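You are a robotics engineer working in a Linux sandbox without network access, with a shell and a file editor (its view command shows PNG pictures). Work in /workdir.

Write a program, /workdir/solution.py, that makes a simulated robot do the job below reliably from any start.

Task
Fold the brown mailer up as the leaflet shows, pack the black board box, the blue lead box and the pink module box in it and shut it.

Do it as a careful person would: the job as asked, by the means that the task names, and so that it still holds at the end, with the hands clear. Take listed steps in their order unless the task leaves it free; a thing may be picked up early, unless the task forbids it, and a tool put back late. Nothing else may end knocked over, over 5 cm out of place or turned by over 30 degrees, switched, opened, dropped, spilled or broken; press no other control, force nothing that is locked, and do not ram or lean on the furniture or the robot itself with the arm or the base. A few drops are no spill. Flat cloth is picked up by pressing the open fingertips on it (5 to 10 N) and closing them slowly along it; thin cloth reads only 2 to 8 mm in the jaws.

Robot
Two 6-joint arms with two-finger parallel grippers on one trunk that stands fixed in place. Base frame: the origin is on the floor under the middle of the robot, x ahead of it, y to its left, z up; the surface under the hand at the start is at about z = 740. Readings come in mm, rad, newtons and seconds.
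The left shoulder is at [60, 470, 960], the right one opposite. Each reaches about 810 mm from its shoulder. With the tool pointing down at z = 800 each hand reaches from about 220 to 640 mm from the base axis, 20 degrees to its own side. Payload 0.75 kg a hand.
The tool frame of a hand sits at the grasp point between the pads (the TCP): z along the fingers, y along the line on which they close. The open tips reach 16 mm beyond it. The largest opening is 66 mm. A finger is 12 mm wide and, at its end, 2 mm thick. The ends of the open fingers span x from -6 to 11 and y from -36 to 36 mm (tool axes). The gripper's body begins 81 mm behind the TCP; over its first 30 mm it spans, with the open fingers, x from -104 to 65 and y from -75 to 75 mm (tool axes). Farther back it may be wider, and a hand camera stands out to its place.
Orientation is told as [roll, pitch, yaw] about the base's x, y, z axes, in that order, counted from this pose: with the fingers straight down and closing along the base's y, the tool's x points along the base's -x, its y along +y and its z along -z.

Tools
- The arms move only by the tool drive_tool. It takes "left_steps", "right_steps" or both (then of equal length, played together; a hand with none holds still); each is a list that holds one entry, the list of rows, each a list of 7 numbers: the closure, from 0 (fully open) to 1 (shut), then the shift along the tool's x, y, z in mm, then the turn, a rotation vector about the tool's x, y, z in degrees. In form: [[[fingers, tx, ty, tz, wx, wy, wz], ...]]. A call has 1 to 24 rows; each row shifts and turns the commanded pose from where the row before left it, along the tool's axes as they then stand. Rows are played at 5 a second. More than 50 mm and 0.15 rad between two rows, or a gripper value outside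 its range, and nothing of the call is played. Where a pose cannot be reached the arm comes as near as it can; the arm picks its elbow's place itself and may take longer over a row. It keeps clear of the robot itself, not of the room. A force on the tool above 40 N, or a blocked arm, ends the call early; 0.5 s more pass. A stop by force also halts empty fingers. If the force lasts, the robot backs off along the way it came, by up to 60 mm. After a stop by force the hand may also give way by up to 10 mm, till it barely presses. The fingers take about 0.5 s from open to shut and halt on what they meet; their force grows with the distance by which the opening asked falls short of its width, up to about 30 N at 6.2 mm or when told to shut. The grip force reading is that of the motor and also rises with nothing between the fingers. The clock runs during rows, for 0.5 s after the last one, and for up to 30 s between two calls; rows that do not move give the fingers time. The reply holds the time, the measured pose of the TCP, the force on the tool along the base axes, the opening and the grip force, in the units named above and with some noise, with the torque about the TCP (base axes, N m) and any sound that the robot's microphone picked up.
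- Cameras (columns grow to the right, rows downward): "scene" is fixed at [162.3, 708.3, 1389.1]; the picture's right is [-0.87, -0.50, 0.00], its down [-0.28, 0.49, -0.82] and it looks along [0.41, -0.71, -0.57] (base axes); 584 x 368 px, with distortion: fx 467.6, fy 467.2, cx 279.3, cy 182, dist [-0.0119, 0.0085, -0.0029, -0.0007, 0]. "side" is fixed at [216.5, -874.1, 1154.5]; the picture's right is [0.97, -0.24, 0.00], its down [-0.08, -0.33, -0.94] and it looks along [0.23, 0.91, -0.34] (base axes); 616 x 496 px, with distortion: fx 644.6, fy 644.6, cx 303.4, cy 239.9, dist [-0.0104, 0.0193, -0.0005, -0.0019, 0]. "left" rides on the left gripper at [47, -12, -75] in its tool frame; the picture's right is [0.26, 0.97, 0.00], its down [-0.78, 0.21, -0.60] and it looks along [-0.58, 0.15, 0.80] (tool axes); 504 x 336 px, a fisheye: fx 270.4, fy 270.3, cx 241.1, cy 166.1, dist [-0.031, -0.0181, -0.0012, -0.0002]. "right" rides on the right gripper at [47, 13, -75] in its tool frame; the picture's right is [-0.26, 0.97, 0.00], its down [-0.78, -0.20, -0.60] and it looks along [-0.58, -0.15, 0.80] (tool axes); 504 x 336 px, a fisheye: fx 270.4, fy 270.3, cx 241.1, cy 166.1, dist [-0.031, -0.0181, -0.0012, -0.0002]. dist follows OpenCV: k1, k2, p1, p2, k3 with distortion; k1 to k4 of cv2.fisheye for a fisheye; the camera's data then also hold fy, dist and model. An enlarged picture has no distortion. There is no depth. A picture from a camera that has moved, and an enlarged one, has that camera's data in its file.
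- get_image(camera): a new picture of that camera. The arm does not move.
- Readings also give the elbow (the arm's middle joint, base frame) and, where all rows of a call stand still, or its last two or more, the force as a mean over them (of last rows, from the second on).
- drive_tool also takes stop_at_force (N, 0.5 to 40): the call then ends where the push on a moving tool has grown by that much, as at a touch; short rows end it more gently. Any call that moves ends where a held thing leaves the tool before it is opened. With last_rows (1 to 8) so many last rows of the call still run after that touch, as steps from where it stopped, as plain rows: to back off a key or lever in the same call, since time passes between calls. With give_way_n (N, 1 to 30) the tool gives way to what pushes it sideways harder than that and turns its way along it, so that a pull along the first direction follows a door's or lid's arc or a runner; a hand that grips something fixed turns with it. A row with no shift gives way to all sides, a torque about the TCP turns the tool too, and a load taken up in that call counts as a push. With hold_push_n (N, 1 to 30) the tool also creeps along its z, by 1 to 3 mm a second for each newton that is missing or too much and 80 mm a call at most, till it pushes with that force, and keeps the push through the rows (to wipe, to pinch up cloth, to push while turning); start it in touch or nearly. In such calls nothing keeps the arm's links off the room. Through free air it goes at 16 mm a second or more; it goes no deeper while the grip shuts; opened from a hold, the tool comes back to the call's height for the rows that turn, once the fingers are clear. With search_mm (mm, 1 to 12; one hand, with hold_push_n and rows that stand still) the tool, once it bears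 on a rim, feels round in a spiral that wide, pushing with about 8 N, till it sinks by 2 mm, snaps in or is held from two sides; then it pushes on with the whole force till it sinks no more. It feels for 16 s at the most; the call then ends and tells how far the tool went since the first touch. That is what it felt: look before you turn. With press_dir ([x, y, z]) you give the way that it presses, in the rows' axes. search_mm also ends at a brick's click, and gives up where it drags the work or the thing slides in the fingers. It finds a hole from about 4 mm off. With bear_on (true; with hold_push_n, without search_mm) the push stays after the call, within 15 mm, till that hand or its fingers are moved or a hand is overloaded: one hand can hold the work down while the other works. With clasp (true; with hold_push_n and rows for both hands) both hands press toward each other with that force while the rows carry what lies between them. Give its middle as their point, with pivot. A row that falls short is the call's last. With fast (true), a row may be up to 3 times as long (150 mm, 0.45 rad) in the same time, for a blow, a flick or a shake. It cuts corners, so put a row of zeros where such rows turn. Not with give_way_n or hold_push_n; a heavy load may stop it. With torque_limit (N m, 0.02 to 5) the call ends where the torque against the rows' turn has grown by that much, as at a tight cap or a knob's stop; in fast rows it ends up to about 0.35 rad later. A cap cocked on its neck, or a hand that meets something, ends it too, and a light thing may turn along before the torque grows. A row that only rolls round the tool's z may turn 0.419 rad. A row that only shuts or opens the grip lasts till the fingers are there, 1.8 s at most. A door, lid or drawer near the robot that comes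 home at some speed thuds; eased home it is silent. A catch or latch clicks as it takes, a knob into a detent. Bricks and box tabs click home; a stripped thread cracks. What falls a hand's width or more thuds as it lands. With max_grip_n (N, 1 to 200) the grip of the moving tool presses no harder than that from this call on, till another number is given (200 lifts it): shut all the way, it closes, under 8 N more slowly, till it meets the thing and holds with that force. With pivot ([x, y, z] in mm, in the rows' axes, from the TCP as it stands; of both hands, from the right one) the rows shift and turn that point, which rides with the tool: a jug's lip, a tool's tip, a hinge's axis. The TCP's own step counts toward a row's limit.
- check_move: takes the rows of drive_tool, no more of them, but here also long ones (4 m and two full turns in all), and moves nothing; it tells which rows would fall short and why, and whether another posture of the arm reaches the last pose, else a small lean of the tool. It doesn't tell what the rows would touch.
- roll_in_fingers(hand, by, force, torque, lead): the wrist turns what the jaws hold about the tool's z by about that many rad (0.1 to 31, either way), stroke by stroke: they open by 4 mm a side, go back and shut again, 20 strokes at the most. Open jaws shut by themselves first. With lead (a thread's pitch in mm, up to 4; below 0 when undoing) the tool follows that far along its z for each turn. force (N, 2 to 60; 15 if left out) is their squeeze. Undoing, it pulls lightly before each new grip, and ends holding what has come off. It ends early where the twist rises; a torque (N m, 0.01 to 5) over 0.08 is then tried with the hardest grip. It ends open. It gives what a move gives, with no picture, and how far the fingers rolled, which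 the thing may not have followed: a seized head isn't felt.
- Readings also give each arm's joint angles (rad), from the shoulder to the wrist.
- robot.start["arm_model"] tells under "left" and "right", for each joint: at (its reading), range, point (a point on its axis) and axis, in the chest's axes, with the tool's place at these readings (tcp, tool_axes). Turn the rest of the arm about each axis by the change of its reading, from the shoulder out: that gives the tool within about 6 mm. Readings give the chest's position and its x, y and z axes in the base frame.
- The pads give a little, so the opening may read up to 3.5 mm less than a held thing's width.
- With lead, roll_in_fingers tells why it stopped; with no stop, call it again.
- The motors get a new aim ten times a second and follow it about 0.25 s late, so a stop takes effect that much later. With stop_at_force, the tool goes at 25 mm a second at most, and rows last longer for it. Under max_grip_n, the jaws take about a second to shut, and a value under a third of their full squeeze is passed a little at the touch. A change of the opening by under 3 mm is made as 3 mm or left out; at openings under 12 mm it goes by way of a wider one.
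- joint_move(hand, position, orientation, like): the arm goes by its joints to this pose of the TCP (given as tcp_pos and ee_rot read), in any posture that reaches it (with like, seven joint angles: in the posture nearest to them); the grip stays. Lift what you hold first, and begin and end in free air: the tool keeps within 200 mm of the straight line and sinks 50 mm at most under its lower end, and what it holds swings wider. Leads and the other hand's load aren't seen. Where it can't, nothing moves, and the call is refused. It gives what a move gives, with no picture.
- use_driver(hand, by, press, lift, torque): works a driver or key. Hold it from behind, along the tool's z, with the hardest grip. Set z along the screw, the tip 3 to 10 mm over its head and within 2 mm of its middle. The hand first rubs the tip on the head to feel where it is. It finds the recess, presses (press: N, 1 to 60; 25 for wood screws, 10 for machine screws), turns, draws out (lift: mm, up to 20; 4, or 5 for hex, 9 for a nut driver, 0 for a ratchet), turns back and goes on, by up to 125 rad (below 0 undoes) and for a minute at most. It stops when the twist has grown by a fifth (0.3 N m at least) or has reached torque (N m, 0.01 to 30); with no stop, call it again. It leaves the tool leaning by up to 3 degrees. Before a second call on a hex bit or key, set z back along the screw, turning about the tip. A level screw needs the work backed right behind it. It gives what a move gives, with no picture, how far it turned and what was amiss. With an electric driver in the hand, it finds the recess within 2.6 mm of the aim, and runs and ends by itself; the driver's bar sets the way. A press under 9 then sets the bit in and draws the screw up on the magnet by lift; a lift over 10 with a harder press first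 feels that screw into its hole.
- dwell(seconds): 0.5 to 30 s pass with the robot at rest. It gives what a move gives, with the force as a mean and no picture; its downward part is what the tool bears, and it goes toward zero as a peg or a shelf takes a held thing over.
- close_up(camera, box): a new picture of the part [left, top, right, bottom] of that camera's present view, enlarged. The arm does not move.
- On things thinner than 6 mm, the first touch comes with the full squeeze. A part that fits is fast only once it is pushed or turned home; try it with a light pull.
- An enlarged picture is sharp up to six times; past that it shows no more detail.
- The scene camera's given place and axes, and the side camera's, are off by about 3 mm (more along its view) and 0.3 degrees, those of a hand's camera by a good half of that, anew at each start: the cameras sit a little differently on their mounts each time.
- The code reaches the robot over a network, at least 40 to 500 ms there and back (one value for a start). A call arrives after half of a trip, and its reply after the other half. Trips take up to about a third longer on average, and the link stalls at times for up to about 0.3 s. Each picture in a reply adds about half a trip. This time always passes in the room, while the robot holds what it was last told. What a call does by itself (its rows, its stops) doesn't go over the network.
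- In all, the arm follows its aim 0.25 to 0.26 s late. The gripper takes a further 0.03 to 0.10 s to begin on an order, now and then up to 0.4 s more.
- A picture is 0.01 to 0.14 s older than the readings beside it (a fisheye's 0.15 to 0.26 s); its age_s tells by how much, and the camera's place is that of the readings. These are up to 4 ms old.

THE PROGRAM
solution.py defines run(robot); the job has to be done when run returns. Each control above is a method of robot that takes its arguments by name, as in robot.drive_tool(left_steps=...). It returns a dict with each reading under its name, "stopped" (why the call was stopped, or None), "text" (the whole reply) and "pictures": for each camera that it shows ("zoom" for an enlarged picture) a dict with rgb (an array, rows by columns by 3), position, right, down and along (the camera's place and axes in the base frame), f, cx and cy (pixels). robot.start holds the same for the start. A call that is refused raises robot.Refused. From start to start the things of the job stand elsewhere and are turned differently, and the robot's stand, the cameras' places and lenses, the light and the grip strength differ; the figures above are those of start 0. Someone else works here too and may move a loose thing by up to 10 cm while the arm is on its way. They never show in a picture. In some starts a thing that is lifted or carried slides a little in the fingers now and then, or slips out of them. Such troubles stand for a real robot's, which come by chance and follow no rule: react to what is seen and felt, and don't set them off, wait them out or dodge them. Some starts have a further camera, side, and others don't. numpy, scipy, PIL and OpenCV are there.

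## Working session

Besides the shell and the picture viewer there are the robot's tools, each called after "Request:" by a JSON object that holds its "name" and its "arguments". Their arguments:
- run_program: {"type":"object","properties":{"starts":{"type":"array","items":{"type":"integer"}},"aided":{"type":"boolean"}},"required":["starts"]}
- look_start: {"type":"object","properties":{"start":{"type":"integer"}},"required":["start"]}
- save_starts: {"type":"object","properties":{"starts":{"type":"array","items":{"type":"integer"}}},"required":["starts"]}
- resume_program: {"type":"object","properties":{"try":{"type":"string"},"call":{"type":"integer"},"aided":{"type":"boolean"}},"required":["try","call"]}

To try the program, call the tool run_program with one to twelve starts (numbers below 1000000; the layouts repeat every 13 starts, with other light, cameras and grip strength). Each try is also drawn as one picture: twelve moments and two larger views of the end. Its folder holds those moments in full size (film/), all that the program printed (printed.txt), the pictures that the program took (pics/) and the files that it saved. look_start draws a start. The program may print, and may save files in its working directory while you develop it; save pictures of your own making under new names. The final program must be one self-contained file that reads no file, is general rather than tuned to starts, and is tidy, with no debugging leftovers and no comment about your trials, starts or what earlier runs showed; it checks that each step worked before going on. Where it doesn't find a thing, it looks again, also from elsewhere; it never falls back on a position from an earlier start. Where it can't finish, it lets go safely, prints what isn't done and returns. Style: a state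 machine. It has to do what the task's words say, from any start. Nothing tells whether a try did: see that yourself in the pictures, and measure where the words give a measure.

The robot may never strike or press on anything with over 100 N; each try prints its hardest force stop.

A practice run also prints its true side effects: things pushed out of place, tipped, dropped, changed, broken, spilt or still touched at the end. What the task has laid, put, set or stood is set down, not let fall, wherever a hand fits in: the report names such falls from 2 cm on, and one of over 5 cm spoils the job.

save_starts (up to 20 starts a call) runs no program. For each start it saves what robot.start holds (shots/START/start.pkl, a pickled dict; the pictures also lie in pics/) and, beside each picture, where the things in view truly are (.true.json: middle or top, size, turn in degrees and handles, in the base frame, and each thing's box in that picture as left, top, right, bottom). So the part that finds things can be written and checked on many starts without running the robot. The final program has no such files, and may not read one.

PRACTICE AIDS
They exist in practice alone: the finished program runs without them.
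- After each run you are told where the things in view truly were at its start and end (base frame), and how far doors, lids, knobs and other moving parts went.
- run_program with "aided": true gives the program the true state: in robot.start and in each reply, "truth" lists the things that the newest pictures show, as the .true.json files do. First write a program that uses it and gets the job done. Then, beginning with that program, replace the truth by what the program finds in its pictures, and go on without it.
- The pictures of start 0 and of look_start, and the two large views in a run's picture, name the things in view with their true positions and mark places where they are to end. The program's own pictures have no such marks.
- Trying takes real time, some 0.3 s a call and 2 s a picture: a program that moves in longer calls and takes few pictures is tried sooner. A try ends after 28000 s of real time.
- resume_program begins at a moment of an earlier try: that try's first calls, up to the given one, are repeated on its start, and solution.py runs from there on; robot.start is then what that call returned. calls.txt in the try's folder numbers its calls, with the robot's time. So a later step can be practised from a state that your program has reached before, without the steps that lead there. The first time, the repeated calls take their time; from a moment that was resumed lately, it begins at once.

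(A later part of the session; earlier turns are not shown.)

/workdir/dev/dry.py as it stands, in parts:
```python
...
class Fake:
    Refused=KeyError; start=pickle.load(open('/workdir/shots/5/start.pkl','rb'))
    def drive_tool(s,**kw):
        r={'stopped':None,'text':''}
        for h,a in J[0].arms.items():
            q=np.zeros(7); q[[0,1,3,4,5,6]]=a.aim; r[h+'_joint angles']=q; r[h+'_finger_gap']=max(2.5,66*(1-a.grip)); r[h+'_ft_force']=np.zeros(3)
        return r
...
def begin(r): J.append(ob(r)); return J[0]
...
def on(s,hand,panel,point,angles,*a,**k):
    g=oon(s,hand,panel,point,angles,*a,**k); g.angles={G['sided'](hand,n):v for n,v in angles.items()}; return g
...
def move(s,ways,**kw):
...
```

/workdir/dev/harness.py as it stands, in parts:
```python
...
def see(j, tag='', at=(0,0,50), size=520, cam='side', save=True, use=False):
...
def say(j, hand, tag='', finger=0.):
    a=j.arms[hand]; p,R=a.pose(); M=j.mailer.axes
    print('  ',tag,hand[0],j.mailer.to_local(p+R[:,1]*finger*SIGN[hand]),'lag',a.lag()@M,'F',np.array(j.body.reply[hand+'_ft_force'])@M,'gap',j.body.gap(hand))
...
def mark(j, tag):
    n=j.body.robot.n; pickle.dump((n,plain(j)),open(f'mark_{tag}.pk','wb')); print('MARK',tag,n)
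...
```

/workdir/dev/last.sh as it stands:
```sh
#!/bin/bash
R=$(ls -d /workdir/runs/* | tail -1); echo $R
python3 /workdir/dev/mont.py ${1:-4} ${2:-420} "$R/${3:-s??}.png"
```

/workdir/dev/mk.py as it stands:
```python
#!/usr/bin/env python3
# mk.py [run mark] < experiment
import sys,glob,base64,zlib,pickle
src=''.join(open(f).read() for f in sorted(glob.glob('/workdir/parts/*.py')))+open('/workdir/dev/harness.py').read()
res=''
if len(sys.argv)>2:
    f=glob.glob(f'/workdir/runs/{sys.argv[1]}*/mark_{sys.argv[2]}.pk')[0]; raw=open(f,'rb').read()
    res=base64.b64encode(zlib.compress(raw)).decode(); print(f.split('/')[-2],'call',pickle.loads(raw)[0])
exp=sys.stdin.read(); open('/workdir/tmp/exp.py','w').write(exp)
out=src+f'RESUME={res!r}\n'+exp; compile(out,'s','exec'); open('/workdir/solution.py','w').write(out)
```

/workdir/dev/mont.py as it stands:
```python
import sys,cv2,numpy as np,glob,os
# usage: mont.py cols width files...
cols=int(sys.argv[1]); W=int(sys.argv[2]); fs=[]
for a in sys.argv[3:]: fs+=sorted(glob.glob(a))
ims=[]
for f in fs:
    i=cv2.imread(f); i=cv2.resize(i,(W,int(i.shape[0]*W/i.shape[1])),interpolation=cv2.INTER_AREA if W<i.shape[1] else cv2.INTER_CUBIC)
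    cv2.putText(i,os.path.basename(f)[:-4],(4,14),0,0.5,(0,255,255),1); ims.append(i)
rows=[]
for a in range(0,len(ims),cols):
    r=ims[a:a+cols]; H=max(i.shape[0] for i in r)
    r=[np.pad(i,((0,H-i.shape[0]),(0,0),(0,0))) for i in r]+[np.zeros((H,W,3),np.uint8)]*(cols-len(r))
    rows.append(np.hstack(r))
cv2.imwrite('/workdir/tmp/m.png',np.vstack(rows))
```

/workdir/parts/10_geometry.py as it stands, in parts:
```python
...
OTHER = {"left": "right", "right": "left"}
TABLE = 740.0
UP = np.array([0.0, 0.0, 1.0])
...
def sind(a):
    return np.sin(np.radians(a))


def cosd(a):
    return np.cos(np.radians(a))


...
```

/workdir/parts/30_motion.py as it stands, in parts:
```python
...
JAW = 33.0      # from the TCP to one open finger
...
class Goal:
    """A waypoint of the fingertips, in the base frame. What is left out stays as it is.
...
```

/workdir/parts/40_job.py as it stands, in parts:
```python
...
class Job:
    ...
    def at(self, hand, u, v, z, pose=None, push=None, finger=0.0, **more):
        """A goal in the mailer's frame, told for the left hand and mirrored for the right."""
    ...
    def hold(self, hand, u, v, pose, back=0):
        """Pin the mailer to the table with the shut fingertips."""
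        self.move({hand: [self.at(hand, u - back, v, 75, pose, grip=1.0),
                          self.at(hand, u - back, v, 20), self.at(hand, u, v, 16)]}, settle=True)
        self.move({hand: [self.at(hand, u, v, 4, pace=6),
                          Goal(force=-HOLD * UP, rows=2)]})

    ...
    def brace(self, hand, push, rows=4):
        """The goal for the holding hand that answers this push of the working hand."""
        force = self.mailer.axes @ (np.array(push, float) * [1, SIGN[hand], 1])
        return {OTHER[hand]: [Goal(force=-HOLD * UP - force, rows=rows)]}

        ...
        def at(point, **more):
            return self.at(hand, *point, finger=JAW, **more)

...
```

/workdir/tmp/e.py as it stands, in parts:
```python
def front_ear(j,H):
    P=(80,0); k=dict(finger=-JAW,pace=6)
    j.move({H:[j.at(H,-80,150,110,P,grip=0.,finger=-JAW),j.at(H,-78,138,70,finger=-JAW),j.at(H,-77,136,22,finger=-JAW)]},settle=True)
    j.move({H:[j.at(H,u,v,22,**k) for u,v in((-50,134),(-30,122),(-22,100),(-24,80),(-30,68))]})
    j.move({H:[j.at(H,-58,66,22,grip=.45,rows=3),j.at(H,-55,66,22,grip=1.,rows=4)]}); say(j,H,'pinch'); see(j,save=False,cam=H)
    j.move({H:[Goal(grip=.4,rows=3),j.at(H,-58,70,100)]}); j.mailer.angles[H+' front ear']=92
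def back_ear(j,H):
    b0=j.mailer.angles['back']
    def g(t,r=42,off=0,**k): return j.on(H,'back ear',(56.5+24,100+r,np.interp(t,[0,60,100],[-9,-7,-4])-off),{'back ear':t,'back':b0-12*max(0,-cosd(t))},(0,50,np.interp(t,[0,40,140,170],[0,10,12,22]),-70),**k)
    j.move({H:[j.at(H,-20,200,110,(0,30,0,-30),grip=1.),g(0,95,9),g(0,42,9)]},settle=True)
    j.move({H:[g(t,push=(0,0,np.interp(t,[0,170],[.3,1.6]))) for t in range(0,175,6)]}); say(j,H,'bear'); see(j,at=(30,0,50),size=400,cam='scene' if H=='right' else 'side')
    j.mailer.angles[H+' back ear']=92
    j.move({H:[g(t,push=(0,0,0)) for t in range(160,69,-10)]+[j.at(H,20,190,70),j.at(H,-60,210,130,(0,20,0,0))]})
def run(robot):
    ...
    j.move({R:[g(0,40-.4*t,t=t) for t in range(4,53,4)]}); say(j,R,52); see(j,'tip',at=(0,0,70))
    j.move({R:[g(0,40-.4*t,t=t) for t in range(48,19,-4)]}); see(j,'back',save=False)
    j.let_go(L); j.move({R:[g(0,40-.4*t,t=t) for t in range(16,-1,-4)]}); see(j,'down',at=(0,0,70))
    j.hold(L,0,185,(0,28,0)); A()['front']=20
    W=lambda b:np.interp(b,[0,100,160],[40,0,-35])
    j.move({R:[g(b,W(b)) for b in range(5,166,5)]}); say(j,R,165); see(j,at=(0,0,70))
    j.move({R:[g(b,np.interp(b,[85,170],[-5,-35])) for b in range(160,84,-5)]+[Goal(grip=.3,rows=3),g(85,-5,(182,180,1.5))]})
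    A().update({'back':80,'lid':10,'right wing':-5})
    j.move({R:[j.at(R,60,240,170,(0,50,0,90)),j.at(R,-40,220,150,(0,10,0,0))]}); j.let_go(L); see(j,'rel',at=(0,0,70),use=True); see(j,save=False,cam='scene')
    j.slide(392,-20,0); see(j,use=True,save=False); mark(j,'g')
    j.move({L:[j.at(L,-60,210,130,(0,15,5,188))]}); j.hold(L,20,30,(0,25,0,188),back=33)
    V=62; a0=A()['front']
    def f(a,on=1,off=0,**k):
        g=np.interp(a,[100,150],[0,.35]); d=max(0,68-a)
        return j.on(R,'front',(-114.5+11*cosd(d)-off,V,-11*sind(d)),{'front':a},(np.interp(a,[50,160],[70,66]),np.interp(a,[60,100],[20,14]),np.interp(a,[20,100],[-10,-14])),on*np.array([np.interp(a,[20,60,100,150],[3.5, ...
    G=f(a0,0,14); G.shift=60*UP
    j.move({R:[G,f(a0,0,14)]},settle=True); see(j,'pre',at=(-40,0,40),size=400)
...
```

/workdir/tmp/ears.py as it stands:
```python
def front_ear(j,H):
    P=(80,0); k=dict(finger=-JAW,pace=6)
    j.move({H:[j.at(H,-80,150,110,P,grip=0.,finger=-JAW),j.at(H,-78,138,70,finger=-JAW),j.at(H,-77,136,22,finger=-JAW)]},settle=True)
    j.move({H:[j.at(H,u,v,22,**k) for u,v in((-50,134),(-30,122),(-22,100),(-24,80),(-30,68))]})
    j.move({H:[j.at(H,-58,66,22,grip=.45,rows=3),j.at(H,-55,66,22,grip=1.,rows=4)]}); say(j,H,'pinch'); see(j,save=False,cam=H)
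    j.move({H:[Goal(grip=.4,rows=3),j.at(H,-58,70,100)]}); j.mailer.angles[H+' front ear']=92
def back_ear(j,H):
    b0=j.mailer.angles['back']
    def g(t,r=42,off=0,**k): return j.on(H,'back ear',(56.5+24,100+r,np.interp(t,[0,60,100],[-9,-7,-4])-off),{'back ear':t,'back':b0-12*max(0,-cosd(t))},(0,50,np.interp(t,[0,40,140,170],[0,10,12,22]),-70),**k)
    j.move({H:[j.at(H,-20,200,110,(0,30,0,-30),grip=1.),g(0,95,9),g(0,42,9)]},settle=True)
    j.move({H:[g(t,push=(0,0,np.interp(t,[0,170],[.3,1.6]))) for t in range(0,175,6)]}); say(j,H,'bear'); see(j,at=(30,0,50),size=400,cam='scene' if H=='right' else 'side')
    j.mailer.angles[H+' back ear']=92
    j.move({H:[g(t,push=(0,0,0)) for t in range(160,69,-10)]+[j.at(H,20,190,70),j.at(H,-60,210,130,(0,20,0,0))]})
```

Request:
{"name": "resume_program", "arguments": {"try": "025_start5", "call": 65, "aided": true}}

```text
start 5: the program ran to its end; ended at 192 s after 52 calls; force stops 0; side effects: none; picture: runs/029_start5/film.png
truly, at the start (base frame, mm): brown mailer middle [322.0, 14.0, 741.0], turned -84.0 degrees; black board box middle [491.0, -435.0, 749.0], turned 21.0 degrees; brown mailer inside top [326.0, 15.0, 743.0], turned -84.0 degrees; blue lead box middle [567.0, 263.0, 750.0], turned -77.0 degrees; pink module box middle [413.0, -306.0, 757.0], turned 126.0 degrees; brown mailer back wall middle [407.0, 23.0, 741.0], turned to -0.0 degrees (shut 90.0, open 0.0); brown mailer left outer wall middle [308.0, 146.0, 741.0], turned to -0.0 degrees (shut 90.0, open 0.0); brown mailer left back ear middle [393.0, 147.0, 741.0], turned to 0.0 degrees (shut 90.0, open 0.0); brown mailer right inner wall middle [342.0, -181.0, 741.0], turned to 0.0 degrees (shut 90.0, open 0.0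); brown mailer right wall top middle [339.0, -150.0, 741.0], turned to 0.0 degrees (shut 90.0, open 0.0); brown mailer front wall middle [237.0, 6.0, 741.0], turned to 0.0 degrees (shut 90.0, open 0.0); brown mailer left wall top middle [305.0, 178.0, 741.0], turned to 0.0 degrees (shut 90.0, open 0.0); brown mailer right outer wall middle [335.0, -118.0, 741.0], turned to -0.0 degrees (shut 90.0, open 0.0); brown mailer left front ear middle [225.0, 130.0, 741.0], turned to -0.0 degrees (shut 90.0, open 0.0); brown mailer lid middle [490.0, 32.0, 741.0], turned to -0.0 degrees (shut 90.0, open 0.0); brown mailer right back ear middle [418.0, -101.0, 741.0], turned to 0.0 degrees (shut 90.0, open 0.0)
truly, at the end (base frame, mm): brown mailer middle [388.0, -20.0, 741.0], turned -89.0 degrees; black board box middle [491.0, -435.0, 749.0], turned 21.0 degrees; brown mailer inside top [392.0, -20.0, 743.0], turned -89.0 degrees; blue lead box middle [567.0, 263.0, 750.0], turned -77.0 degrees; pink module box middle [415.0, -383.0, 757.0], turned 106.0 degrees; brown mailer front wall middle [327.0, -20.0, 770.0], turned to 81.7 degrees (shut 90.0, open 0.0); brown mailer back wall middle [454.0, -19.0, 769.0], turned to 69.5 degrees (shut 90.0, open 0.0); brown mailer right front ear middle [315.0, -141.0, 767.0], turned to -34.7 degrees (shut 90.0, open 0.0); brown mailer left outer wall middle [386.0, 113.0, 742.0], turned to 0.5 degrees (shut 90.0, open 0.0); brown mailer left front ear middle [312.0, 100.0, 767.0], turned to -34.7 degrees (shut 90.0, open 0.0); brown mailer lid middle [474.0, -19.0, 850.0], turned to 10.4 degrees (shut 90.0, open 0.0); brown mailer left back ear middle [453.0, 106.0, 767.0], turned to -1.0 degrees (shut 90.0, open 0.0); brown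 mailer left wall top middle [386.0, 145.0, 742.0], turned to -0.2 degrees (shut 90.0, open 0.0); brown mailer left lid wing middle [473.0, 95.0, 851.0], turned to 0.3 degrees (shut 90.0, open 0.0); brown mailer right outer wall middle [389.0, -152.0, 742.0], turned to 0.0 degrees (shut 90.0, open 0.0); brown mailer right lid wing middle [477.0, -132.0, 851.0], turned to -4.5 degrees (shut 90.0, open 0.0)
truly, parts that move: brown mailer back wall turns from 90 (shut) to 0 (open) degrees: -0 at the start, -0.1 to 70.8 on the way, 69.5 at the end; brown mailer left outer wall turns from 90 (shut) to 0 (open) degrees: -0 at the start, -4.2 to 2.6 on the way, 0.5 at the end; brown mailer left back ear turns from 90 (shut) to 0 (open) degrees: 0 at the start, -6.8 to 1 on the way, -1 at the end; brown mailer right inner wall turns from 90 (shut) to 0 (open) degrees: 0 at the start, 0 to 0.2 on the way, 0.1 at the end; brown mailer right wall top turns from 90 (shut) to 0 (open) degrees: 0 at the start, -0.2 to 0.2 on the way, -0.2 at the end; brown mailer front wall turns from 90 (shut) to 0 (open) degrees: 0 at the start, 0 to 156.7 on the way, 81.7 at the end; brown mailer left wall top turns from 90 (shut) to 0 (open) degrees: 0 at the start, -0.9 to 1.3 on the way, -0.2 at the end; brown mailer right outer wall turns from 90 (shut) to 0 (open) degrees: -0 at the start, -0 to 1 on the way, 0 at the end
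   52 r [  84.2 -114.5  191.2] lag [ 0.2  0.2 -3.2] F [ 4.9  2.9 -5.5] gap 1.9
T 0 tip (318.0, -21.0, 785.0, 0.0, 50) back=4 front=50 RW=20
T  back (335.0, -21.0, 761.0, 0.0, 20) front=20 LO=3 RW=32
T 1 down (339.0, -18.0, 742.0, 0.0, 0) front=19 RW=39
   165 r [ -58.8 -107.9   57. ] lag [2.3 3.7 9.4] F [-0.5 -1.7  9.3] gap 2.6
T 2  (333.0, -19.0, 741.0, -2.0, 0) back=143 front=21 LBE=-7 lid=30 RBE=-7 RW=-32
T 3 rel (334.0, -20.0, 742.0, -2.0, 0) back=75 front=19 lid=7 RW=-5
T   (334.0, -20.0, 742.0, -2.0, 0) back=75 front=19 lid=7 RW=-5
T   (386.0, -18.0, 741.0, 0.0, 0) back=74 front=21 lid=7 RW=-5
MARK g 99
T 4 pre (386.0, -18.0, 741.0, 0.0, 0) back=70 front=19 lid=10
   21.14965798303461 r [-107.9  -62.7   12.1] lag [-1.2 -0.2  1.5] F [-10.9  -3.    5.2] gap 66.0
   60 r [-86.4 -62.6  40.9] lag [-0.7 -0.4  2.6] F [-8.6  0.8  1.1] gap 66.0
T 5  (387.0, -17.0, 741.0, 0.0, 0) back=70 front=56 lid=10
   110 r [-43.9 -65.   44.4] lag [-0.6 -2.7 -2.4] F [-6.5 -0.6  4.3] gap 62.4
T 6  (387.0, -17.0, 741.0, 0.0, 0) back=70 front=106 lid=10
   171 r [-14.2 -63.4  23.9] lag [-3.1 -1.2 10.2] F [-10.9 -12.3  24. ] gap 43.7
T 7  (387.0, -17.0, 741.0, 1.0, 0) back=70 front=157 LFE=-60 lid=10 RFE=-60 RW=-4
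T 8 rel (388.0, -20.0, 741.0, 1.0, 0) back=70 front=82 LFE=-35 lid=10 RFE=-35 RW=-4
MARK h 117
```

```bash
cd /workdir; dev/last.sh 3 560
```

```text
/workdir/runs/029_start5
```

View /workdir/tmp/m.png

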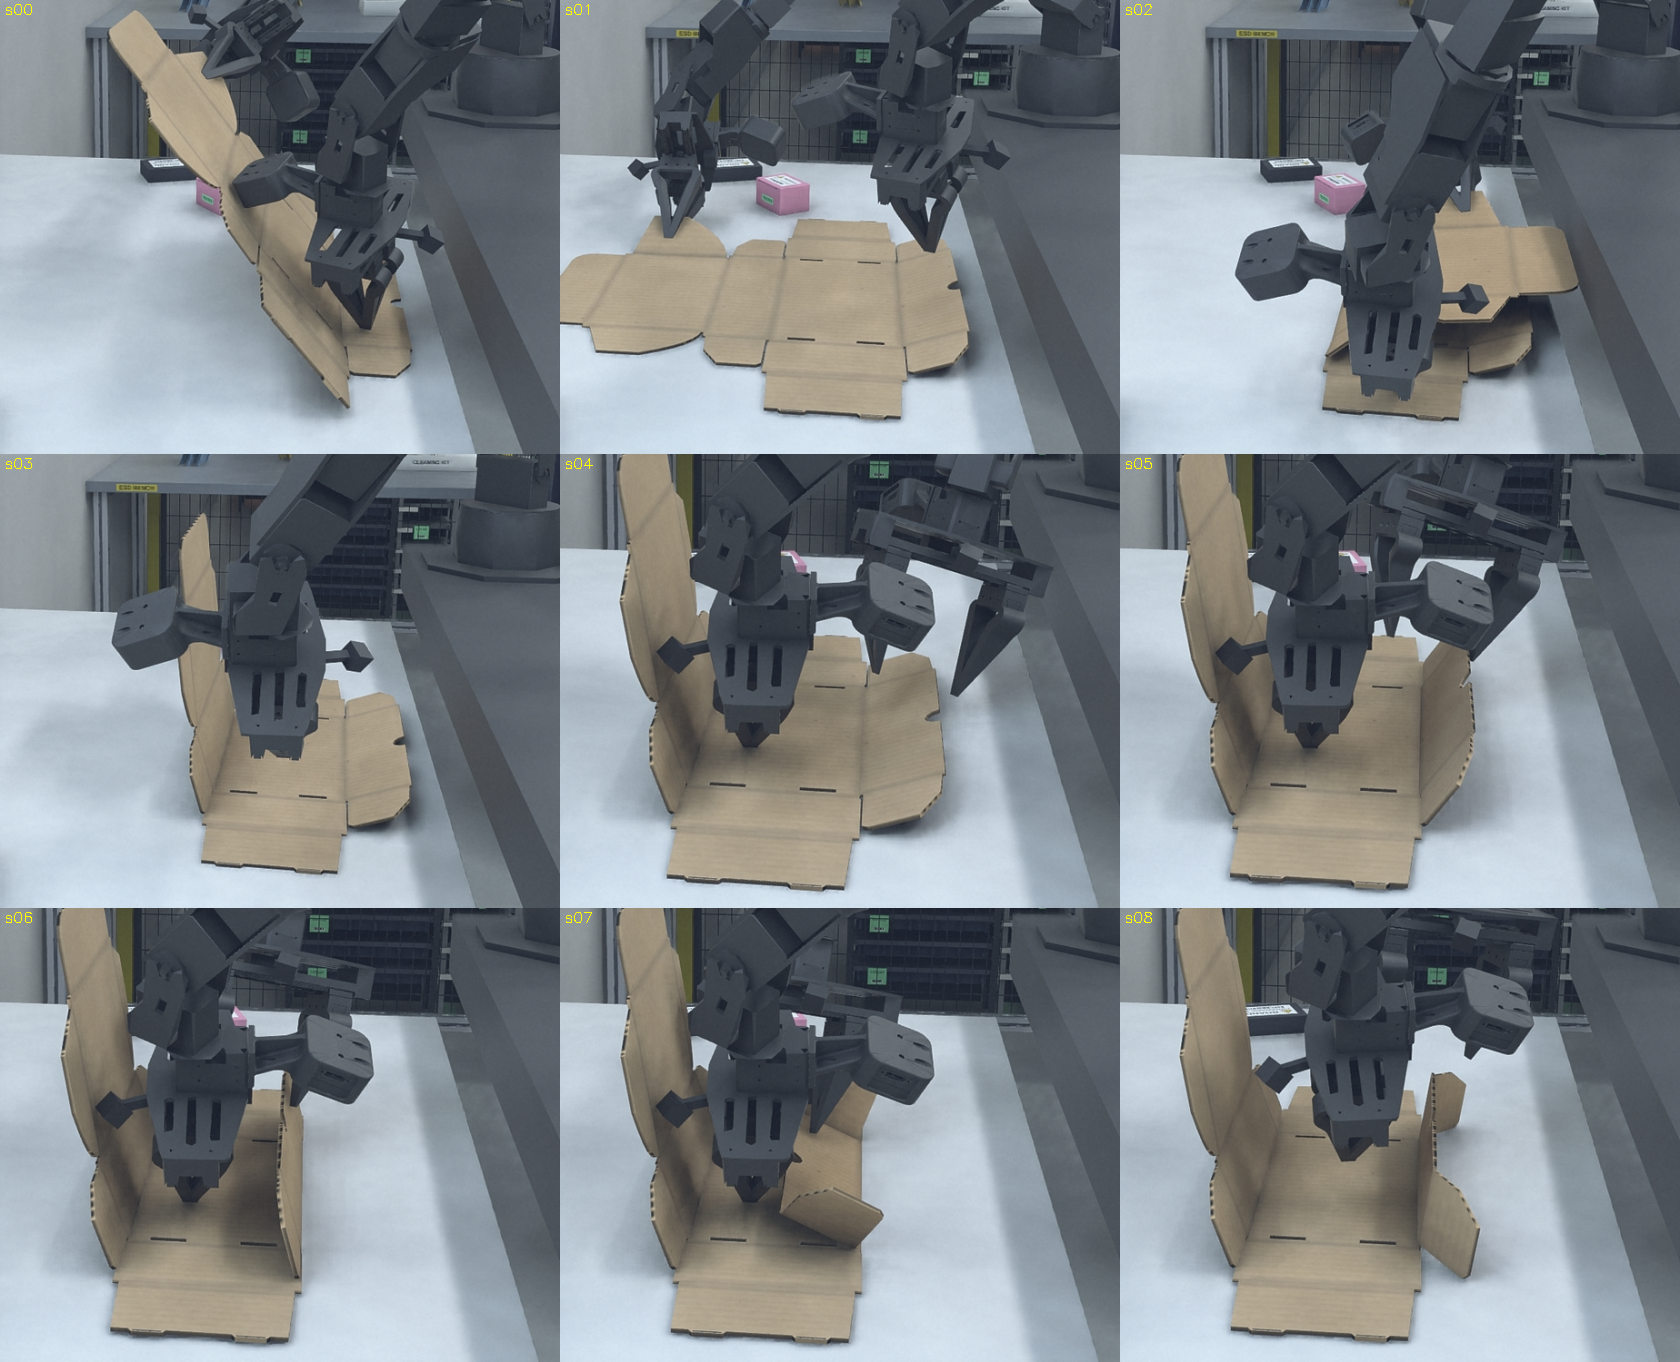

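```bash
cd /workdir; cp tmp/e.py tmp/e_walls.py; cat > tmp/front.py <<'E'
def front(j,top=152):
    L,R='left','right'; A=lambda:j.mailer.angles
    j.move({L:[j.at(L,-60,210,130,(0,15,5,188))]}); j.hold(L,20,30,(0,25,0,188),back=33)
    V=62; a0=A()['front']
    def f(a,on=1,off=0,**k):
        g=np.interp(a,[100,150],[0,.35]); d=max(0,68-a)
        return j.on(R,'front',(-114.5+11*cosd(d)-off,V,-11*sind(d)),{'front':a},(np.interp(a,[50,160],[70,66]),np.interp(a,[60,100],[20,14]),np.interp(a,[20,100],[-10,-14])),on*np.array([np.interp(a,[20,60,100,150],[3.5,3.2,3,1.5]),0,np.interp(a,[20,60,160],[2,2.5,4])]),finger=JAW*(1-g),grip=g,**k)
    G=f(a0,0,14); G.shift=60*UP
    j.move({R:[G,f(a0,0,14)]},settle=True)
    j.move({R:[f(a0,1,rows=6)],**j.brace(R,(3,0,0),rows=6)})
    j.move({R:[f(a) for a in np.arange(a0+3,110,4)]})
    j.move({R:[f(a) for a in np.linspace(112,top,10)],**j.brace(R,(1,0,0),rows=8)}); say(j,R,top,JAW*.65); see(j,save=False)
    A()['front']=80; j.move({R:[f(a,0) for a in range(140,64,-10)]+[j.at(R,-90,65,85,(66,10),finger=JAW)],**j.brace(R,(0,0,0))})
    j.move({L:[Goal(force=np.zeros(3),rows=2),Goal(shift=10*UP,pace=5),j.at(L,-5,40,30)]})
E
cat tmp/ears.py tmp/front.py - > tmp/e.py <<'E'
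def run(robot):
    j=begin(robot); L,R='left','right'; A=lambda:j.mailer.angles
    front(j); see(j,'rel',at=(-40,0,40),size=400,use=True); mark(j,'h')
    j.hold(L,-2,55,(0,20,5,188),back=5); front_ear(j,R); back_ear(j,R); see(j,'ears',at=(0,0,40),size=400,use=True,cam='scene')
    j.move({L:[Goal(force=np.zeros(3),rows=2),Goal(shift=10*UP,pace=5),j.at(L,-15,55,100),j.at(L,-60,210,130),j.at(L,-60,210,130,(0,10,0,60))]}); j.move({R:[j.at(R,-60,210,130,(0,15,5,188))]}); j.hold(R,-2,45,(0,18,5,188),back=10)
    front_ear(j,L); back_ear(j,L); see(j,'ears',at=(0,0,40),size=400,use=True); mark(j,'i')
E
python3 dev/mk.py 029 g < tmp/e.py; python3 dev/dry.py | cut -c1-200 | grep -v "front:"
```

```text
029_start5 call 99
run:31>hold:700 hands 26
run:31>front_ear:3 r-RFE[8-8/9 28]
run:31>front_ear:4 hands 33 r-RFE[0-2/20 32]
run:31>front_ear:5 hands 23 r-front[3-6/7 36]
run:31>front_ear:6 hands 23
run:31>back_ear:11 r-RBE[0-24/30 20]
run:33>front_ear:3 l-LFE[7-7/8 32]
run:33>front_ear:4 hands 27 l-LFE[0-2/20 32]
run:33>front_ear:5 hands 18 l-front[3-6/7 36]
run:33>front_ear:6 hands 18
run:33>back_ear:11 l-LBE[0-24/30 20]
dry ok
```

Request:
{"name": "resume_program", "arguments": {"try": "029_start5", "call": 99, "aided": true}}

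```text
start 5: the program crashed; ended at 210 s after 27 calls; force stops 1, the hardest at 40 N; side effects: sample mailer right front ear is still touched; sample mailer front is still touched; picture: runs/030_start5/film.png
truly, at the start (base frame, mm): brown mailer middle [322.0, 14.0, 741.0], turned -84.0 degrees; black board box middle [491.0, -435.0, 749.0], turned 21.0 degrees; brown mailer inside top [326.0, 15.0, 743.0], turned -84.0 degrees; blue lead box middle [567.0, 263.0, 750.0], turned -77.0 degrees; pink module box middle [413.0, -306.0, 757.0], turned 126.0 degrees; brown mailer back wall middle [407.0, 23.0, 741.0], turned to -0.0 degrees (shut 90.0, open 0.0); brown mailer left outer wall middle [308.0, 146.0, 741.0], turned to -0.0 degrees (shut 90.0, open 0.0); brown mailer left back ear middle [393.0, 147.0, 741.0], turned to 0.0 degrees (shut 90.0, open 0.0); brown mailer right inner wall middle [342.0, -181.0, 741.0], turned to 0.0 degrees (shut 90.0, open 0.0); brown mailer right wall top middle [339.0, -150.0, 741.0], turned to 0.0 degrees (shut 90.0, open 0.0); brown mailer front wall middle [237.0, 6.0, 741.0], turned to 0.0 degrees (shut 90.0, open 0.0); brown mailer left wall top middle [305.0, 178.0, 741.0], turned to 0.0 degrees (shut 90.0, open 0.0); brown mailer right outer wall middle [335.0, -118.0, 741.0], turned to -0.0 degrees (shut 90.0, open 0.0); brown mailer left front ear middle [225.0, 130.0, 741.0], turned to -0.0 degrees (shut 90.0, open 0.0); brown mailer lid middle [490.0, 32.0, 741.0], turned to -0.0 degrees (shut 90.0, open 0.0); brown mailer right back ear middle [418.0, -101.0, 741.0], turned to 0.0 degrees (shut 90.0, open 0.0)
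truly, at the end (base frame, mm): brown mailer middle [398.0, -1.0, 742.0], turned -82.0 degrees; black board box middle [491.0, -435.0, 749.0], turned 21.0 degrees; brown mailer inside top [402.0, 0.0, 743.0], turned -82.0 degrees; blue lead box middle [567.0, 263.0, 750.0], turned -77.0 degrees; pink module box middle [415.0, -383.0, 757.0], turned 106.0 degrees; brown mailer right front ear middle [372.0, -130.0, 766.0], turned to 2.9 degrees (shut 90.0, open 0.0); brown mailer right outer wall middle [416.0, -132.0, 741.0], turned to 0.0 degrees (shut 90.0, open 0.0); brown mailer front wall middle [354.0, -7.0, 768.0], turned to 115.2 degrees (shut 90.0, open 0.0); brown mailer right wall top middle [420.0, -164.0, 742.0], turned to 1.1 degrees (shut 90.0, open 0.0); brown mailer left outer wall middle [380.0, 130.0, 742.0], turned to 0.7 degrees (shut 90.0, open 0.0); brown mailer left front ear middle [333.0, 116.0, 768.0], turned to -9.6 degrees (shut 90.0, open 0.0); brown mailer back wall middle [465.0, 8.0, 769.0], turned to 68.3 degrees (shut 90.0, open 0.0); brown mailer left back ear middle [448.0, 132.0, 767.0], turned to -1.0 degrees (shut 90.0, open 0.0); brown mailer right inner wall middle [425.0, -196.0, 742.0], turned to 0.1 degrees (shut 90.0, open 0.0); brown mailer left wall top middle [376.0, 162.0, 742.0], turned to -0.2 degrees (shut 90.0, open 0.0); brown mailer right back ear middle [482.0, -115.0, 767.0], turned to -1.0 degrees (shut 90.0, open 0.0)
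truly, parts that move: brown mailer back wall turns from 90 (shut) to 0 (open) degrees: -0 at the start, -0 to 70.5 on the way, 68.3 at the end; brown mailer left outer wall turns from 90 (shut) to 0 (open) degrees: -0 at the start, -4.2 to 2.6 on the way, 0.7 at the end; brown mailer left back ear turns from 90 (shut) to 0 (open) degrees: 0 at the start, -6.8 to 1 on the way, -1 at the end; brown mailer right inner wall turns from 90 (shut) to 0 (open) degrees: 0 at the start, 0 to 0.2 on the way, 0.1 at the end; brown mailer right wall top turns from 90 (shut) to 0 (open) degrees: 0 at the start, -0.2 to 1.2 on the way, 1.1 at the end; brown mailer front wall turns from 90 (shut) to 0 (open) degrees: 0 at the start, 0 to 146.3 on the way, 115.2 at the end; brown mailer left wall top turns from 90 (shut) to 0 (open) degrees: 0 at the start, -0.9 to 1.3 on the way, -0.2 at the end; brown mailer right outer wall turns from 90 (shut) to 0 (open) degrees: -0 at the start, -0 to 1 on the way, 0 at the end
   152 r [-18.  -63.2  28.5] lag [-2.4 -0.9  3.4] F [-7.5 -5.8 13.8] gap 43.0
T   (387.0, -16.0, 741.0, 1.0, 0) back=69 front=146 LFE=-26 lid=10 RFE=-26 RW=-4
T 0 rel (388.0, -19.0, 741.0, 1.0, 0) back=69 front=77 LFE=-10 lid=10 RFE=-10
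MARK h 115
   ! 126 ['stops so far: 1, the hardest at 40 N', 'stopped in row 5 (left hand): the force on the tool passed its limit at 40 N (the readings are from after the stop); the commanded pose is now the mea']
Traceback (most recent call last):
  File "solution.py", line 888, in run
    j.hold(L,-2,55,(0,20,5,188),back=5); front_ear(j,R); back_ear(j,R); see(j,'ears',at=(0,0,40),size=400,use=True,cam='scene')
                                         ~~~~~~~~~^^^^^
  File "solution.py", line 862, in front_ear
    j.move({H:[j.at(H,-58,66,22,grip=.45,rows=3),j.at(H,-55,66,22,grip=1.,rows=4)]}); say(j,H,'pinch'); see(j,save=False,cam=H)
    ~~~~~~^^^^^^^^^^^^^^^^^^^^^^^^^^^^^^^^^^^^^^^^^^^^^^^^^^^^^^^^^^^^^^^^^^^^^^^^^^
  File "solution.py", line 569, in move
    self.play(plans, **options)
    ~~~~~~~~~^^^^^^^^^^^^^^^^^^
  File "solution.py", line 587, in play
    raise Trouble(f"the arm was stopped: {self.reply['stopped']}")
<run_path>.Trouble: the arm was stopped: stopped in row 5 (left hand): the force on the tool passed its limit at 40 N (the readings are from after the stop); the commanded pose is now the measured one
```

```bash
cd /workdir; dev/last.sh 3 520
```

```text
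/workdir/runs/030_start5
```

View /workdir/tmp/m.png

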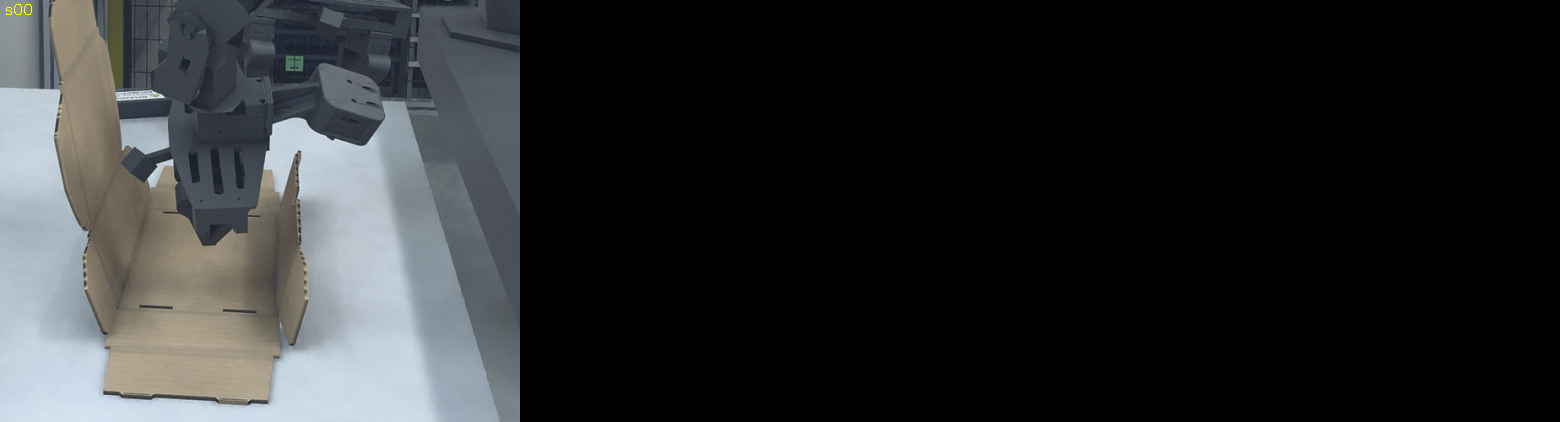

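```bash
cd /workdir; cat > tmp/ears.py <<'E'
def ear(j,H,wall):
    su=1 if wall=='back' else -1; name=wall+' ear'; b0=j.mailer.angles[wall]; e0=j.mailer.angles[H+' '+name]
    def g(t,r=43,off=0,**k): return j.on(H,name,(su*(56.5+np.interp(t,[60,120],[17,21])),100+r,np.interp(t,[0,60,100],[-9,-6,-3])-off),{name:t,wall:b0+7*cosd(t)-3},(0,50,np.interp(t,[0,40,140,170],[0,10,12,22] if su>0 else [4,4,0,-4]),-70),**k)
    j.move({H:[g(e0,95,9),g(e0,43,9)]},settle=True)
    for a,b in((e0,60),(66,172)):
        j.move({H:[g(t,push=(0,0,np.interp(t,[e0,e0+18,170],[.3,1.1,1.4]))) for t in np.arange(a,b+1,6)]}); say(j,H,name); see(j,at=(0,0,50),size=400,cam='scene' if H=='right' else 'side')
    j.mailer.angles[H+' '+name]=88
    j.move({H:[g(t,push=(0,0,0)) for t in range(160,69,-10)]+[j.at(H,su*10,185,60)]})
def ears(j,H,hop=False):
    O=OTHER[H]
    if not hop: j.move({O:[j.at(O,-60,210,130,(0,15,5,188))]})
    j.hold(O,-2,15,(0,22,3,188),back=0 if hop else 10)
    j.move({H:[j.at(H,-70,200,110,(0,30,0,-30),grip=1.)]}); ear(j,H,'front'); j.move({H:[j.at(H,30,205,70),j.at(H,90,205,70)]}); ear(j,H,'back')
    j.move({H:[j.at(H,-60,210,130,(0,20,0,0))],O:[Goal(force=np.zeros(3),rows=2),Goal(shift=10*UP,pace=5),j.at(O,-12,25,100),j.at(O,-60,210,130),j.at(O,-60,210,130,(0,10,0,60))]})
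    see(j,'ears',at=(0,0,40),size=400,use=True)
E
cat tmp/ears.py - > tmp/e.py <<'E'
def run(robot):
    j=begin(robot); L,R='left','right'; A=lambda:j.mailer.angles
    j.move({R:[j.at(R,-90,150,120,(30,10))]})
    ears(j,R,True); mark(j,'i'); ears(j,L); mark(j,'j')
E
python3 dev/mk.py 030 h < tmp/e.py; python3 dev/dry.py | cut -c1-200
```

```text
030_start5 call 115
ears:13>ear:4 low 14 jump 16 r-RFE[9-9/10 24]
ears:13>ear:6 r-RFE[0-11/12 24]
ears:13>ear:6 r-RFE[0-17/18 45] r-front[17-17/18 50]
ears:13>ear:8 r-RFE[0-9/13 20]
ears:13>ear:4 low 13 r-RBE[3-3/4 24]
ears:13>ear:6 r-RBE[0-10/11 24]
ears:13>ear:4 low 14 jump 18 l-LFE[9-9/10 24]
ears:13>ear:6 l-LFE[0-11/12 24]
ears:13>ear:6 l-LFE[0-17/18 45] l-front[17-17/18 50]
ears:13>ear:8 l-LFE[0-9/13 20]
ears:13>ear:4 low 13 l-LBE[3-3/4 24]
ears:13>ear:6 l-LBE[0-10/11 24]
dry ok
```

```bash
cd /workdir; sed -i 's/\[4,4,0,-4\]/[4,4,-6,-15]/; s/g(e0,95,9),g(e0,43,9)/g(e0,95,13),g(e0,43,13)/' tmp/e.py tmp/ears.py; python3 dev/mk.py 030 h < tmp/e.py; python3 dev/dry.py | cut -c1-200 | head -5
```

```text
030_start5 call 115
ears:13>ear:4 low 13 jump 16 r-RFE[9-9/10 24]
ears:13>ear:6 r-RFE[0-11/12 24]
ears:13>ear:6 r-RFE[0-17/18 10]
ears:13>ear:4 low 12
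ears:13>ear:6 r-RBE[0-10/11 24]
```

Request:
{"name": "resume_program", "arguments": {"try": "030_start5", "call": 115, "aided": true}}

```text
start 5: the program crashed; ended at 271 s after 37 calls; force stops 1, the hardest at 45 N; side effects: sample mailer is still touched; picture: runs/031_start5/film.png
truly, at the start (base frame, mm): brown mailer middle [322.0, 14.0, 741.0], turned -84.0 degrees; black board box middle [491.0, -435.0, 749.0], turned 21.0 degrees; brown mailer inside top [326.0, 15.0, 743.0], turned -84.0 degrees; blue lead box middle [567.0, 263.0, 750.0], turned -77.0 degrees; pink module box middle [413.0, -306.0, 757.0], turned 126.0 degrees; brown mailer back wall middle [407.0, 23.0, 741.0], turned to -0.0 degrees (shut 90.0, open 0.0); brown mailer left outer wall middle [308.0, 146.0, 741.0], turned to -0.0 degrees (shut 90.0, open 0.0); brown mailer left back ear middle [393.0, 147.0, 741.0], turned to 0.0 degrees (shut 90.0, open 0.0); brown mailer right inner wall middle [342.0, -181.0, 741.0], turned to 0.0 degrees (shut 90.0, open 0.0); brown mailer right wall top middle [339.0, -150.0, 741.0], turned to 0.0 degrees (shut 90.0, open 0.0); brown mailer front wall middle [237.0, 6.0, 741.0], turned to 0.0 degrees (shut 90.0, open 0.0); brown mailer left wall top middle [305.0, 178.0, 741.0], turned to 0.0 degrees (shut 90.0, open 0.0); brown mailer right outer wall middle [335.0, -118.0, 741.0], turned to -0.0 degrees (shut 90.0, open 0.0); brown mailer left front ear middle [225.0, 130.0, 741.0], turned to -0.0 degrees (shut 90.0, open 0.0); brown mailer lid middle [490.0, 32.0, 741.0], turned to -0.0 degrees (shut 90.0, open 0.0); brown mailer right back ear middle [418.0, -101.0, 741.0], turned to 0.0 degrees (shut 90.0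, open 0.0)
truly, at the end (base frame, mm): brown mailer middle [388.0, -19.0, 741.0], turned -89.0 degrees; black board box middle [491.0, -435.0, 749.0], turned 21.0 degrees; brown mailer inside top [392.0, -19.0, 743.0], turned -89.0 degrees; blue lead box middle [567.0, 263.0, 750.0], turned -77.0 degrees; pink module box middle [415.0, -383.0, 757.0], turned 106.0 degrees; brown mailer front wall middle [317.0, -20.0, 766.0], turned to 59.9 degrees (shut 90.0, open 0.0); brown mailer left front ear middle [313.0, 104.0, 764.0], turned to -8.7 degrees (shut 90.0, open 0.0); brown mailer back wall middle [458.0, -18.0, 767.0], turned to 61.4 degrees (shut 90.0, open 0.0); brown mailer right front ear middle [341.0, -119.0, 778.0], turned to 91.5 degrees (shut 90.0, open 0.0); brown mailer right back ear middle [437.0, -119.0, 778.0], turned to 87.5 degrees (shut 90.0, open 0.0); brown mailer left inner wall middle [385.0, 177.0, 742.0], turned to 0.0 degrees (shut 90.0, open 0.0); brown mailer left wall top middle [386.0, 146.0, 742.0], turned to -0.2 degrees (shut 90.0, open 0.0); brown mailer right outer wall middle [390.0, -152.0, 742.0], turned to 0.0 degrees (shut 90.0, open 0.0); brown mailer left outer wall middle [386.0, 113.0, 742.0], turned to 0.1 degrees (shut 90.0, open 0.0); brown mailer lid middle [489.0, -18.0, 845.0], turned to 10.5 degrees (shut 90.0, open 0.0); brown mailer right wall top middle [390.0, -184.0, 742.0], turned to -0.1 degrees (shut 90.0, open 0.0)
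truly, parts that move: brown mailer back wall turns from 90 (shut) to 0 (open) degrees: -0 at the start, -0 to 75.5 on the way, 61.4 at the end; brown mailer left outer wall turns from 90 (shut) to 0 (open) degrees: -0 at the start, -0 to 1.1 on the way, 0.1 at the end; brown mailer left back ear turns from 90 (shut) to 0 (open) degrees: 0 at the start, -1.1 to 0 on the way, -1 at the end; brown mailer right inner wall turns from 90 (shut) to 0 (open) degrees: 0 at the start, 0 to 0.1 on the way, 0.1 at the end; brown mailer right wall top turns from 90 (shut) to 0 (open) degrees: 0 at the start, -0.1 to 0 on the way, -0.1 at the end; brown mailer front wall turns from 90 (shut) to 0 (open) degrees: 0 at the start, 0 to 146.3 on the way, 59.9 at the end; brown mailer left wall top turns from 90 (shut) to 0 (open) degrees: 0 at the start, -0.2 to 0 on the way, -0.2 at the end; brown mailer right outer wall turns from 90 (shut) to 0 (open) degrees: -0 at the start, -0 to 0.1 on the way, 0 at the end
   front ear r [ -26.5 -129.1   28.3] lag [2.8 1.1 3.5] F [-2.9 -1.2  1.3] gap 0.0
T 0  (388.0, -19.0, 741.0, 1.0, 0) back=69 front=77 LFE=-10 lid=10 RFE=56
   front ear r [-54.2 -58.2  27.2] lag [-1.8  0.7  1.2] F [-0.4 -2.   1.9] gap 0.0
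T 1  (388.0, -19.0, 741.0, 1.0, 0) back=69 front=59 LFE=-9 lid=10 RFE=172
   back ear r [  29.4 -124.4   30.9] lag [-2.1  4.3  2. ] F [ 3.  -0.2 -2.2] gap 0.0
T 2  (388.0, -19.0, 741.0, 1.0, 0) back=75 front=60 LFE=-9 lid=12 RBE=60 RFE=92 RW=-4
   back ear r [ 58.  -62.2  26.3] lag [ 2.2 -3.3 -0.1] F [-1.5 -0.3  2. ] gap 0.0
T 3  (388.0, -19.0, 741.0, 1.0, 0) back=62 front=60 LFE=-9 lid=10 RBE=168 RFE=92 RW=-4
T 4 ears (388.0, -19.0, 741.0, 1.0, 0) back=64 front=60 LFE=-9 lid=6 RBE=88 RFE=92 RW=-4
MARK i 143
   ! 152 ['stops so far: 1, the hardest at 45 N', 'stopped in row 10 (left hand): the force on the tool passed its limit at 45 N (the readings are from after the stop); the commanded pose is now the me']
Traceback (most recent call last):
  File "solution.py", line 876, in run
    ears(j,R,True); mark(j,'i'); ears(j,L); mark(j,'j')
                                 ~~~~^^^^^
  File "solution.py", line 870, in ears
    j.move({H:[j.at(H,-70,200,110,(0,30,0,-30),grip=1.)]}); ear(j,H,'front'); j.move({H:[j.at(H,30,205,70),j.at(H,90,205,70)]}); ear(j,H,'back')
                                                            ~~~^^^^^^^^^^^^^
  File "solution.py", line 861, in ear
    j.move({H:[g(e0,95,13),g(e0,43,13)]},settle=True)
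    ~~~~~~^^^^^^^^^^^^^^^^^^^^^^^^^^^^^^^^^^^^^^^^^^^
  File "solution.py", line 569, in move
    self.play(plans, **options)
    ~~~~~~~~~^^^^^^^^^^^^^^^^^^
  File "solution.py", line 587, in play
    raise Trouble(f"the arm was stopped: {self.reply['stopped']}")
<run_path>.Trouble: the arm was stopped: stopped in row 10 (left hand): the force on the tool passed its limit at 45 N (the readings are from after the stop); the commanded pose is now the measured one
```

```bash
cd /workdir; dev/last.sh 4 440
```

```text
/workdir/runs/031_start5
```

View /workdir/tmp/m.png

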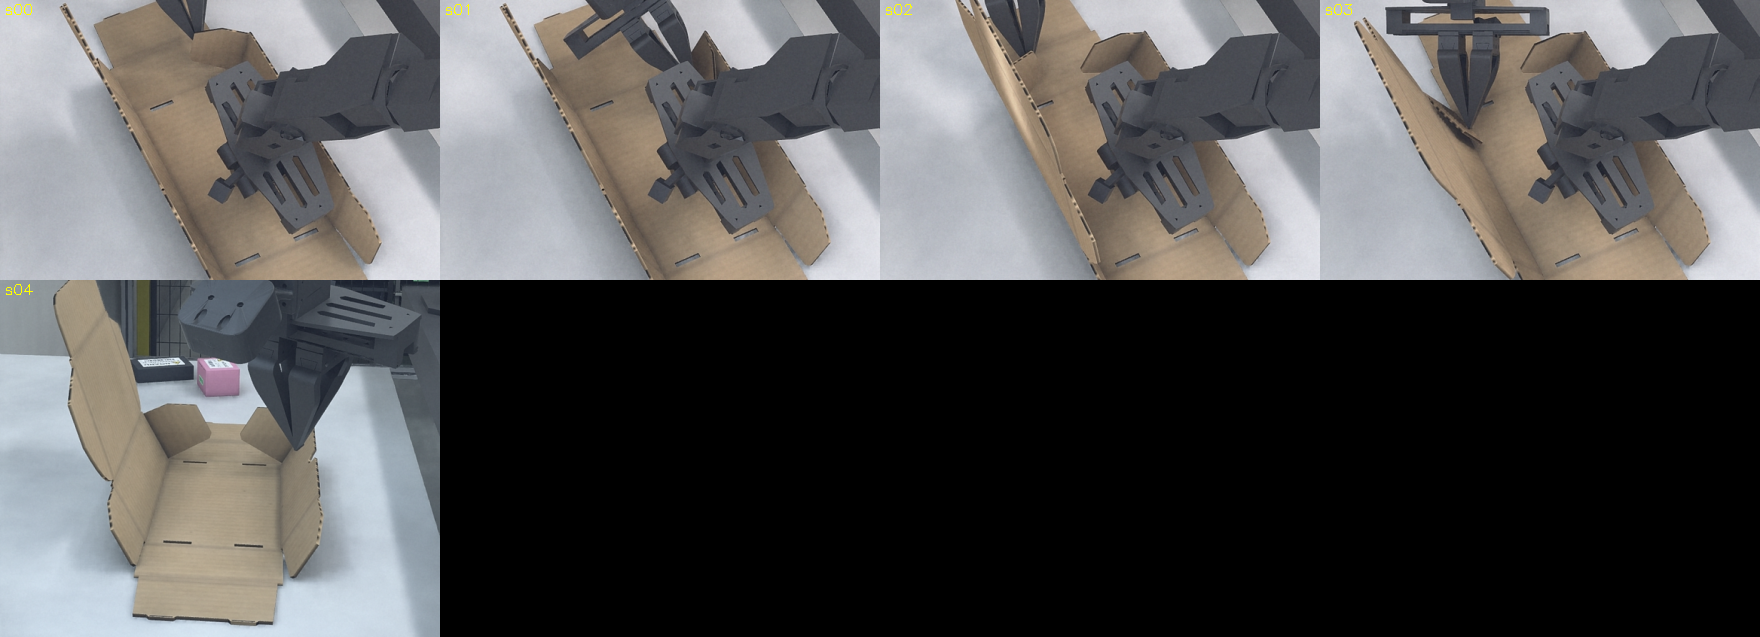

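```bash
cd /workdir; python3 - <<'E'
s=open('tmp/ears.py').read()
a=s.index("    def g(t"); b=s.index("    j.move({H:[g(e0,95")
s=s[:a]+'''    def g(t,r=43,off=0,**k):
        G=j.on(H,name,(su*(56.5+15),100+r,np.interp(t,[0,60,100],[-9,-6,-3])-off),{name:t,wall:b0},(0,np.interp(t,[70,140],[50,50 if su>0 else 40]),np.interp(t,[0,40,140,170],[0,10,12,22] if su>0 else [4,4,-6,-15]),-70),**k)
        G.point[2]=TABLE+np.interp(t,[0,60,90,140],[19,19,20,13]); return G
'''+s[b:]
s=s.replace("(66,172)","(66,162)").replace("range(160,69,-10)","range(150,69,-10)").replace("; see(j,at=(0,0,50),size=400,cam='scene' if H=='right' else 'side')","; see(j,save=False,cam='scene')")
open('tmp/ears.py','w').write(s)
s=open('tmp/front.py').read()
s=s.replace("    A()['front']=80;","""    for k in range(3):
        j.move({R:[f(a,0) for a in range(140,55,-10)]}); see(j,'free',save=False)
        for c in range(3 if k==1 else 1): j.move({R:[f(a,0) for a in range(130,55,-15) if c]+[f(a) for a in np.linspace(70,top,16)]})
        if k==0: j.body.robot.dwell(seconds=25)
        see(j,'top',save=False)
        if k==1: break
    A()['front']=80;""")
open('tmp/front2.py','w').write(s)
E
cat tmp/ears.py tmp/front2.py - > tmp/e.py <<'E'
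def run(robot):
    j=begin(robot); L,R='left','right'; A=lambda:j.mailer.angles
    front(j); see(j,'rel',save=False,use=True); mark(j,'h')
    j.move({R:[j.at(R,-90,150,120,(30,10))]})
    ears(j,R,True); mark(j,'i'); ears(j,L); mark(j,'j')
E
python3 dev/mk.py 029 g < tmp/e.py; python3 dev/dry.py | cut -c1-200 | grep -v front:
```

```text
029_start5 call 99
DRY FAIL AttributeError("'Fake' object has no attribute 'dwell'") [('run', 40), ('front', 33), ('f', 791)]
```

```bash
cd /workdir; sed -i 's/    def drive_tool(s,\*\*kw):/    def dwell(s,**kw): return {}\n    def drive_tool(s,**kw):/' dev/dry.py; python3 dev/dry.py | cut -c1-200 | grep -v front:
```

```text
ears:15>ear:6 jump 16
ears:15>ear:8 r-RFE[0-6/11 20]
ears:15>ear:8 hands 31 r-RFE[0-16/17 20]
ears:15>ear:10 r-RFE[0-8/12 10]
ears:15>ear:8 r-RBE[0-8/11 20]
ears:15>ear:8 low 11 r-RBE[2-16/17 10] r-RFE[14-16/17 66] rBODY-RFE[16-16/17 6]
ears:15>ear:10 low 13 r-RFE[0-0/12 60] r-RBE[0-7/12 10]
ears:15>ear:6 jump 17
ears:15>ear:8 l-LFE[0-6/11 20]
ears:15>ear:8 hands 33 l-LFE[0-16/17 20]
ears:15>ear:10 l-LFE[0-8/12 10]
ears:15>ear:8 l-LBE[0-8/11 20]
ears:15>ear:8 low 11 l-LBE[2-16/17 10] l-LFE[14-16/17 66] lBODY-LFE[16-16/17 6]
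ears:15>ear:10 low 13 l-LFE[0-0/12 60] l-LBE[0-7/12 10]
dry ok
```

```bash
cd /workdir; sed -i 's/\[0,10,12,22\]/[0,10,12,16]/' tmp/e.py tmp/ears.py; python3 dev/mk.py 029 g < tmp/e.py; python3 dev/dry.py | cut -c1-200 | grep -v front: | sed -n 6,7p
```

```text
029_start5 call 99
ears:15>ear:8 low 13 r-RBE[2-16/17 16] rBODY-RW[16-16/17 5]
ears:15>ear:10 low 13 r-RBE[0-7/12 13]
```

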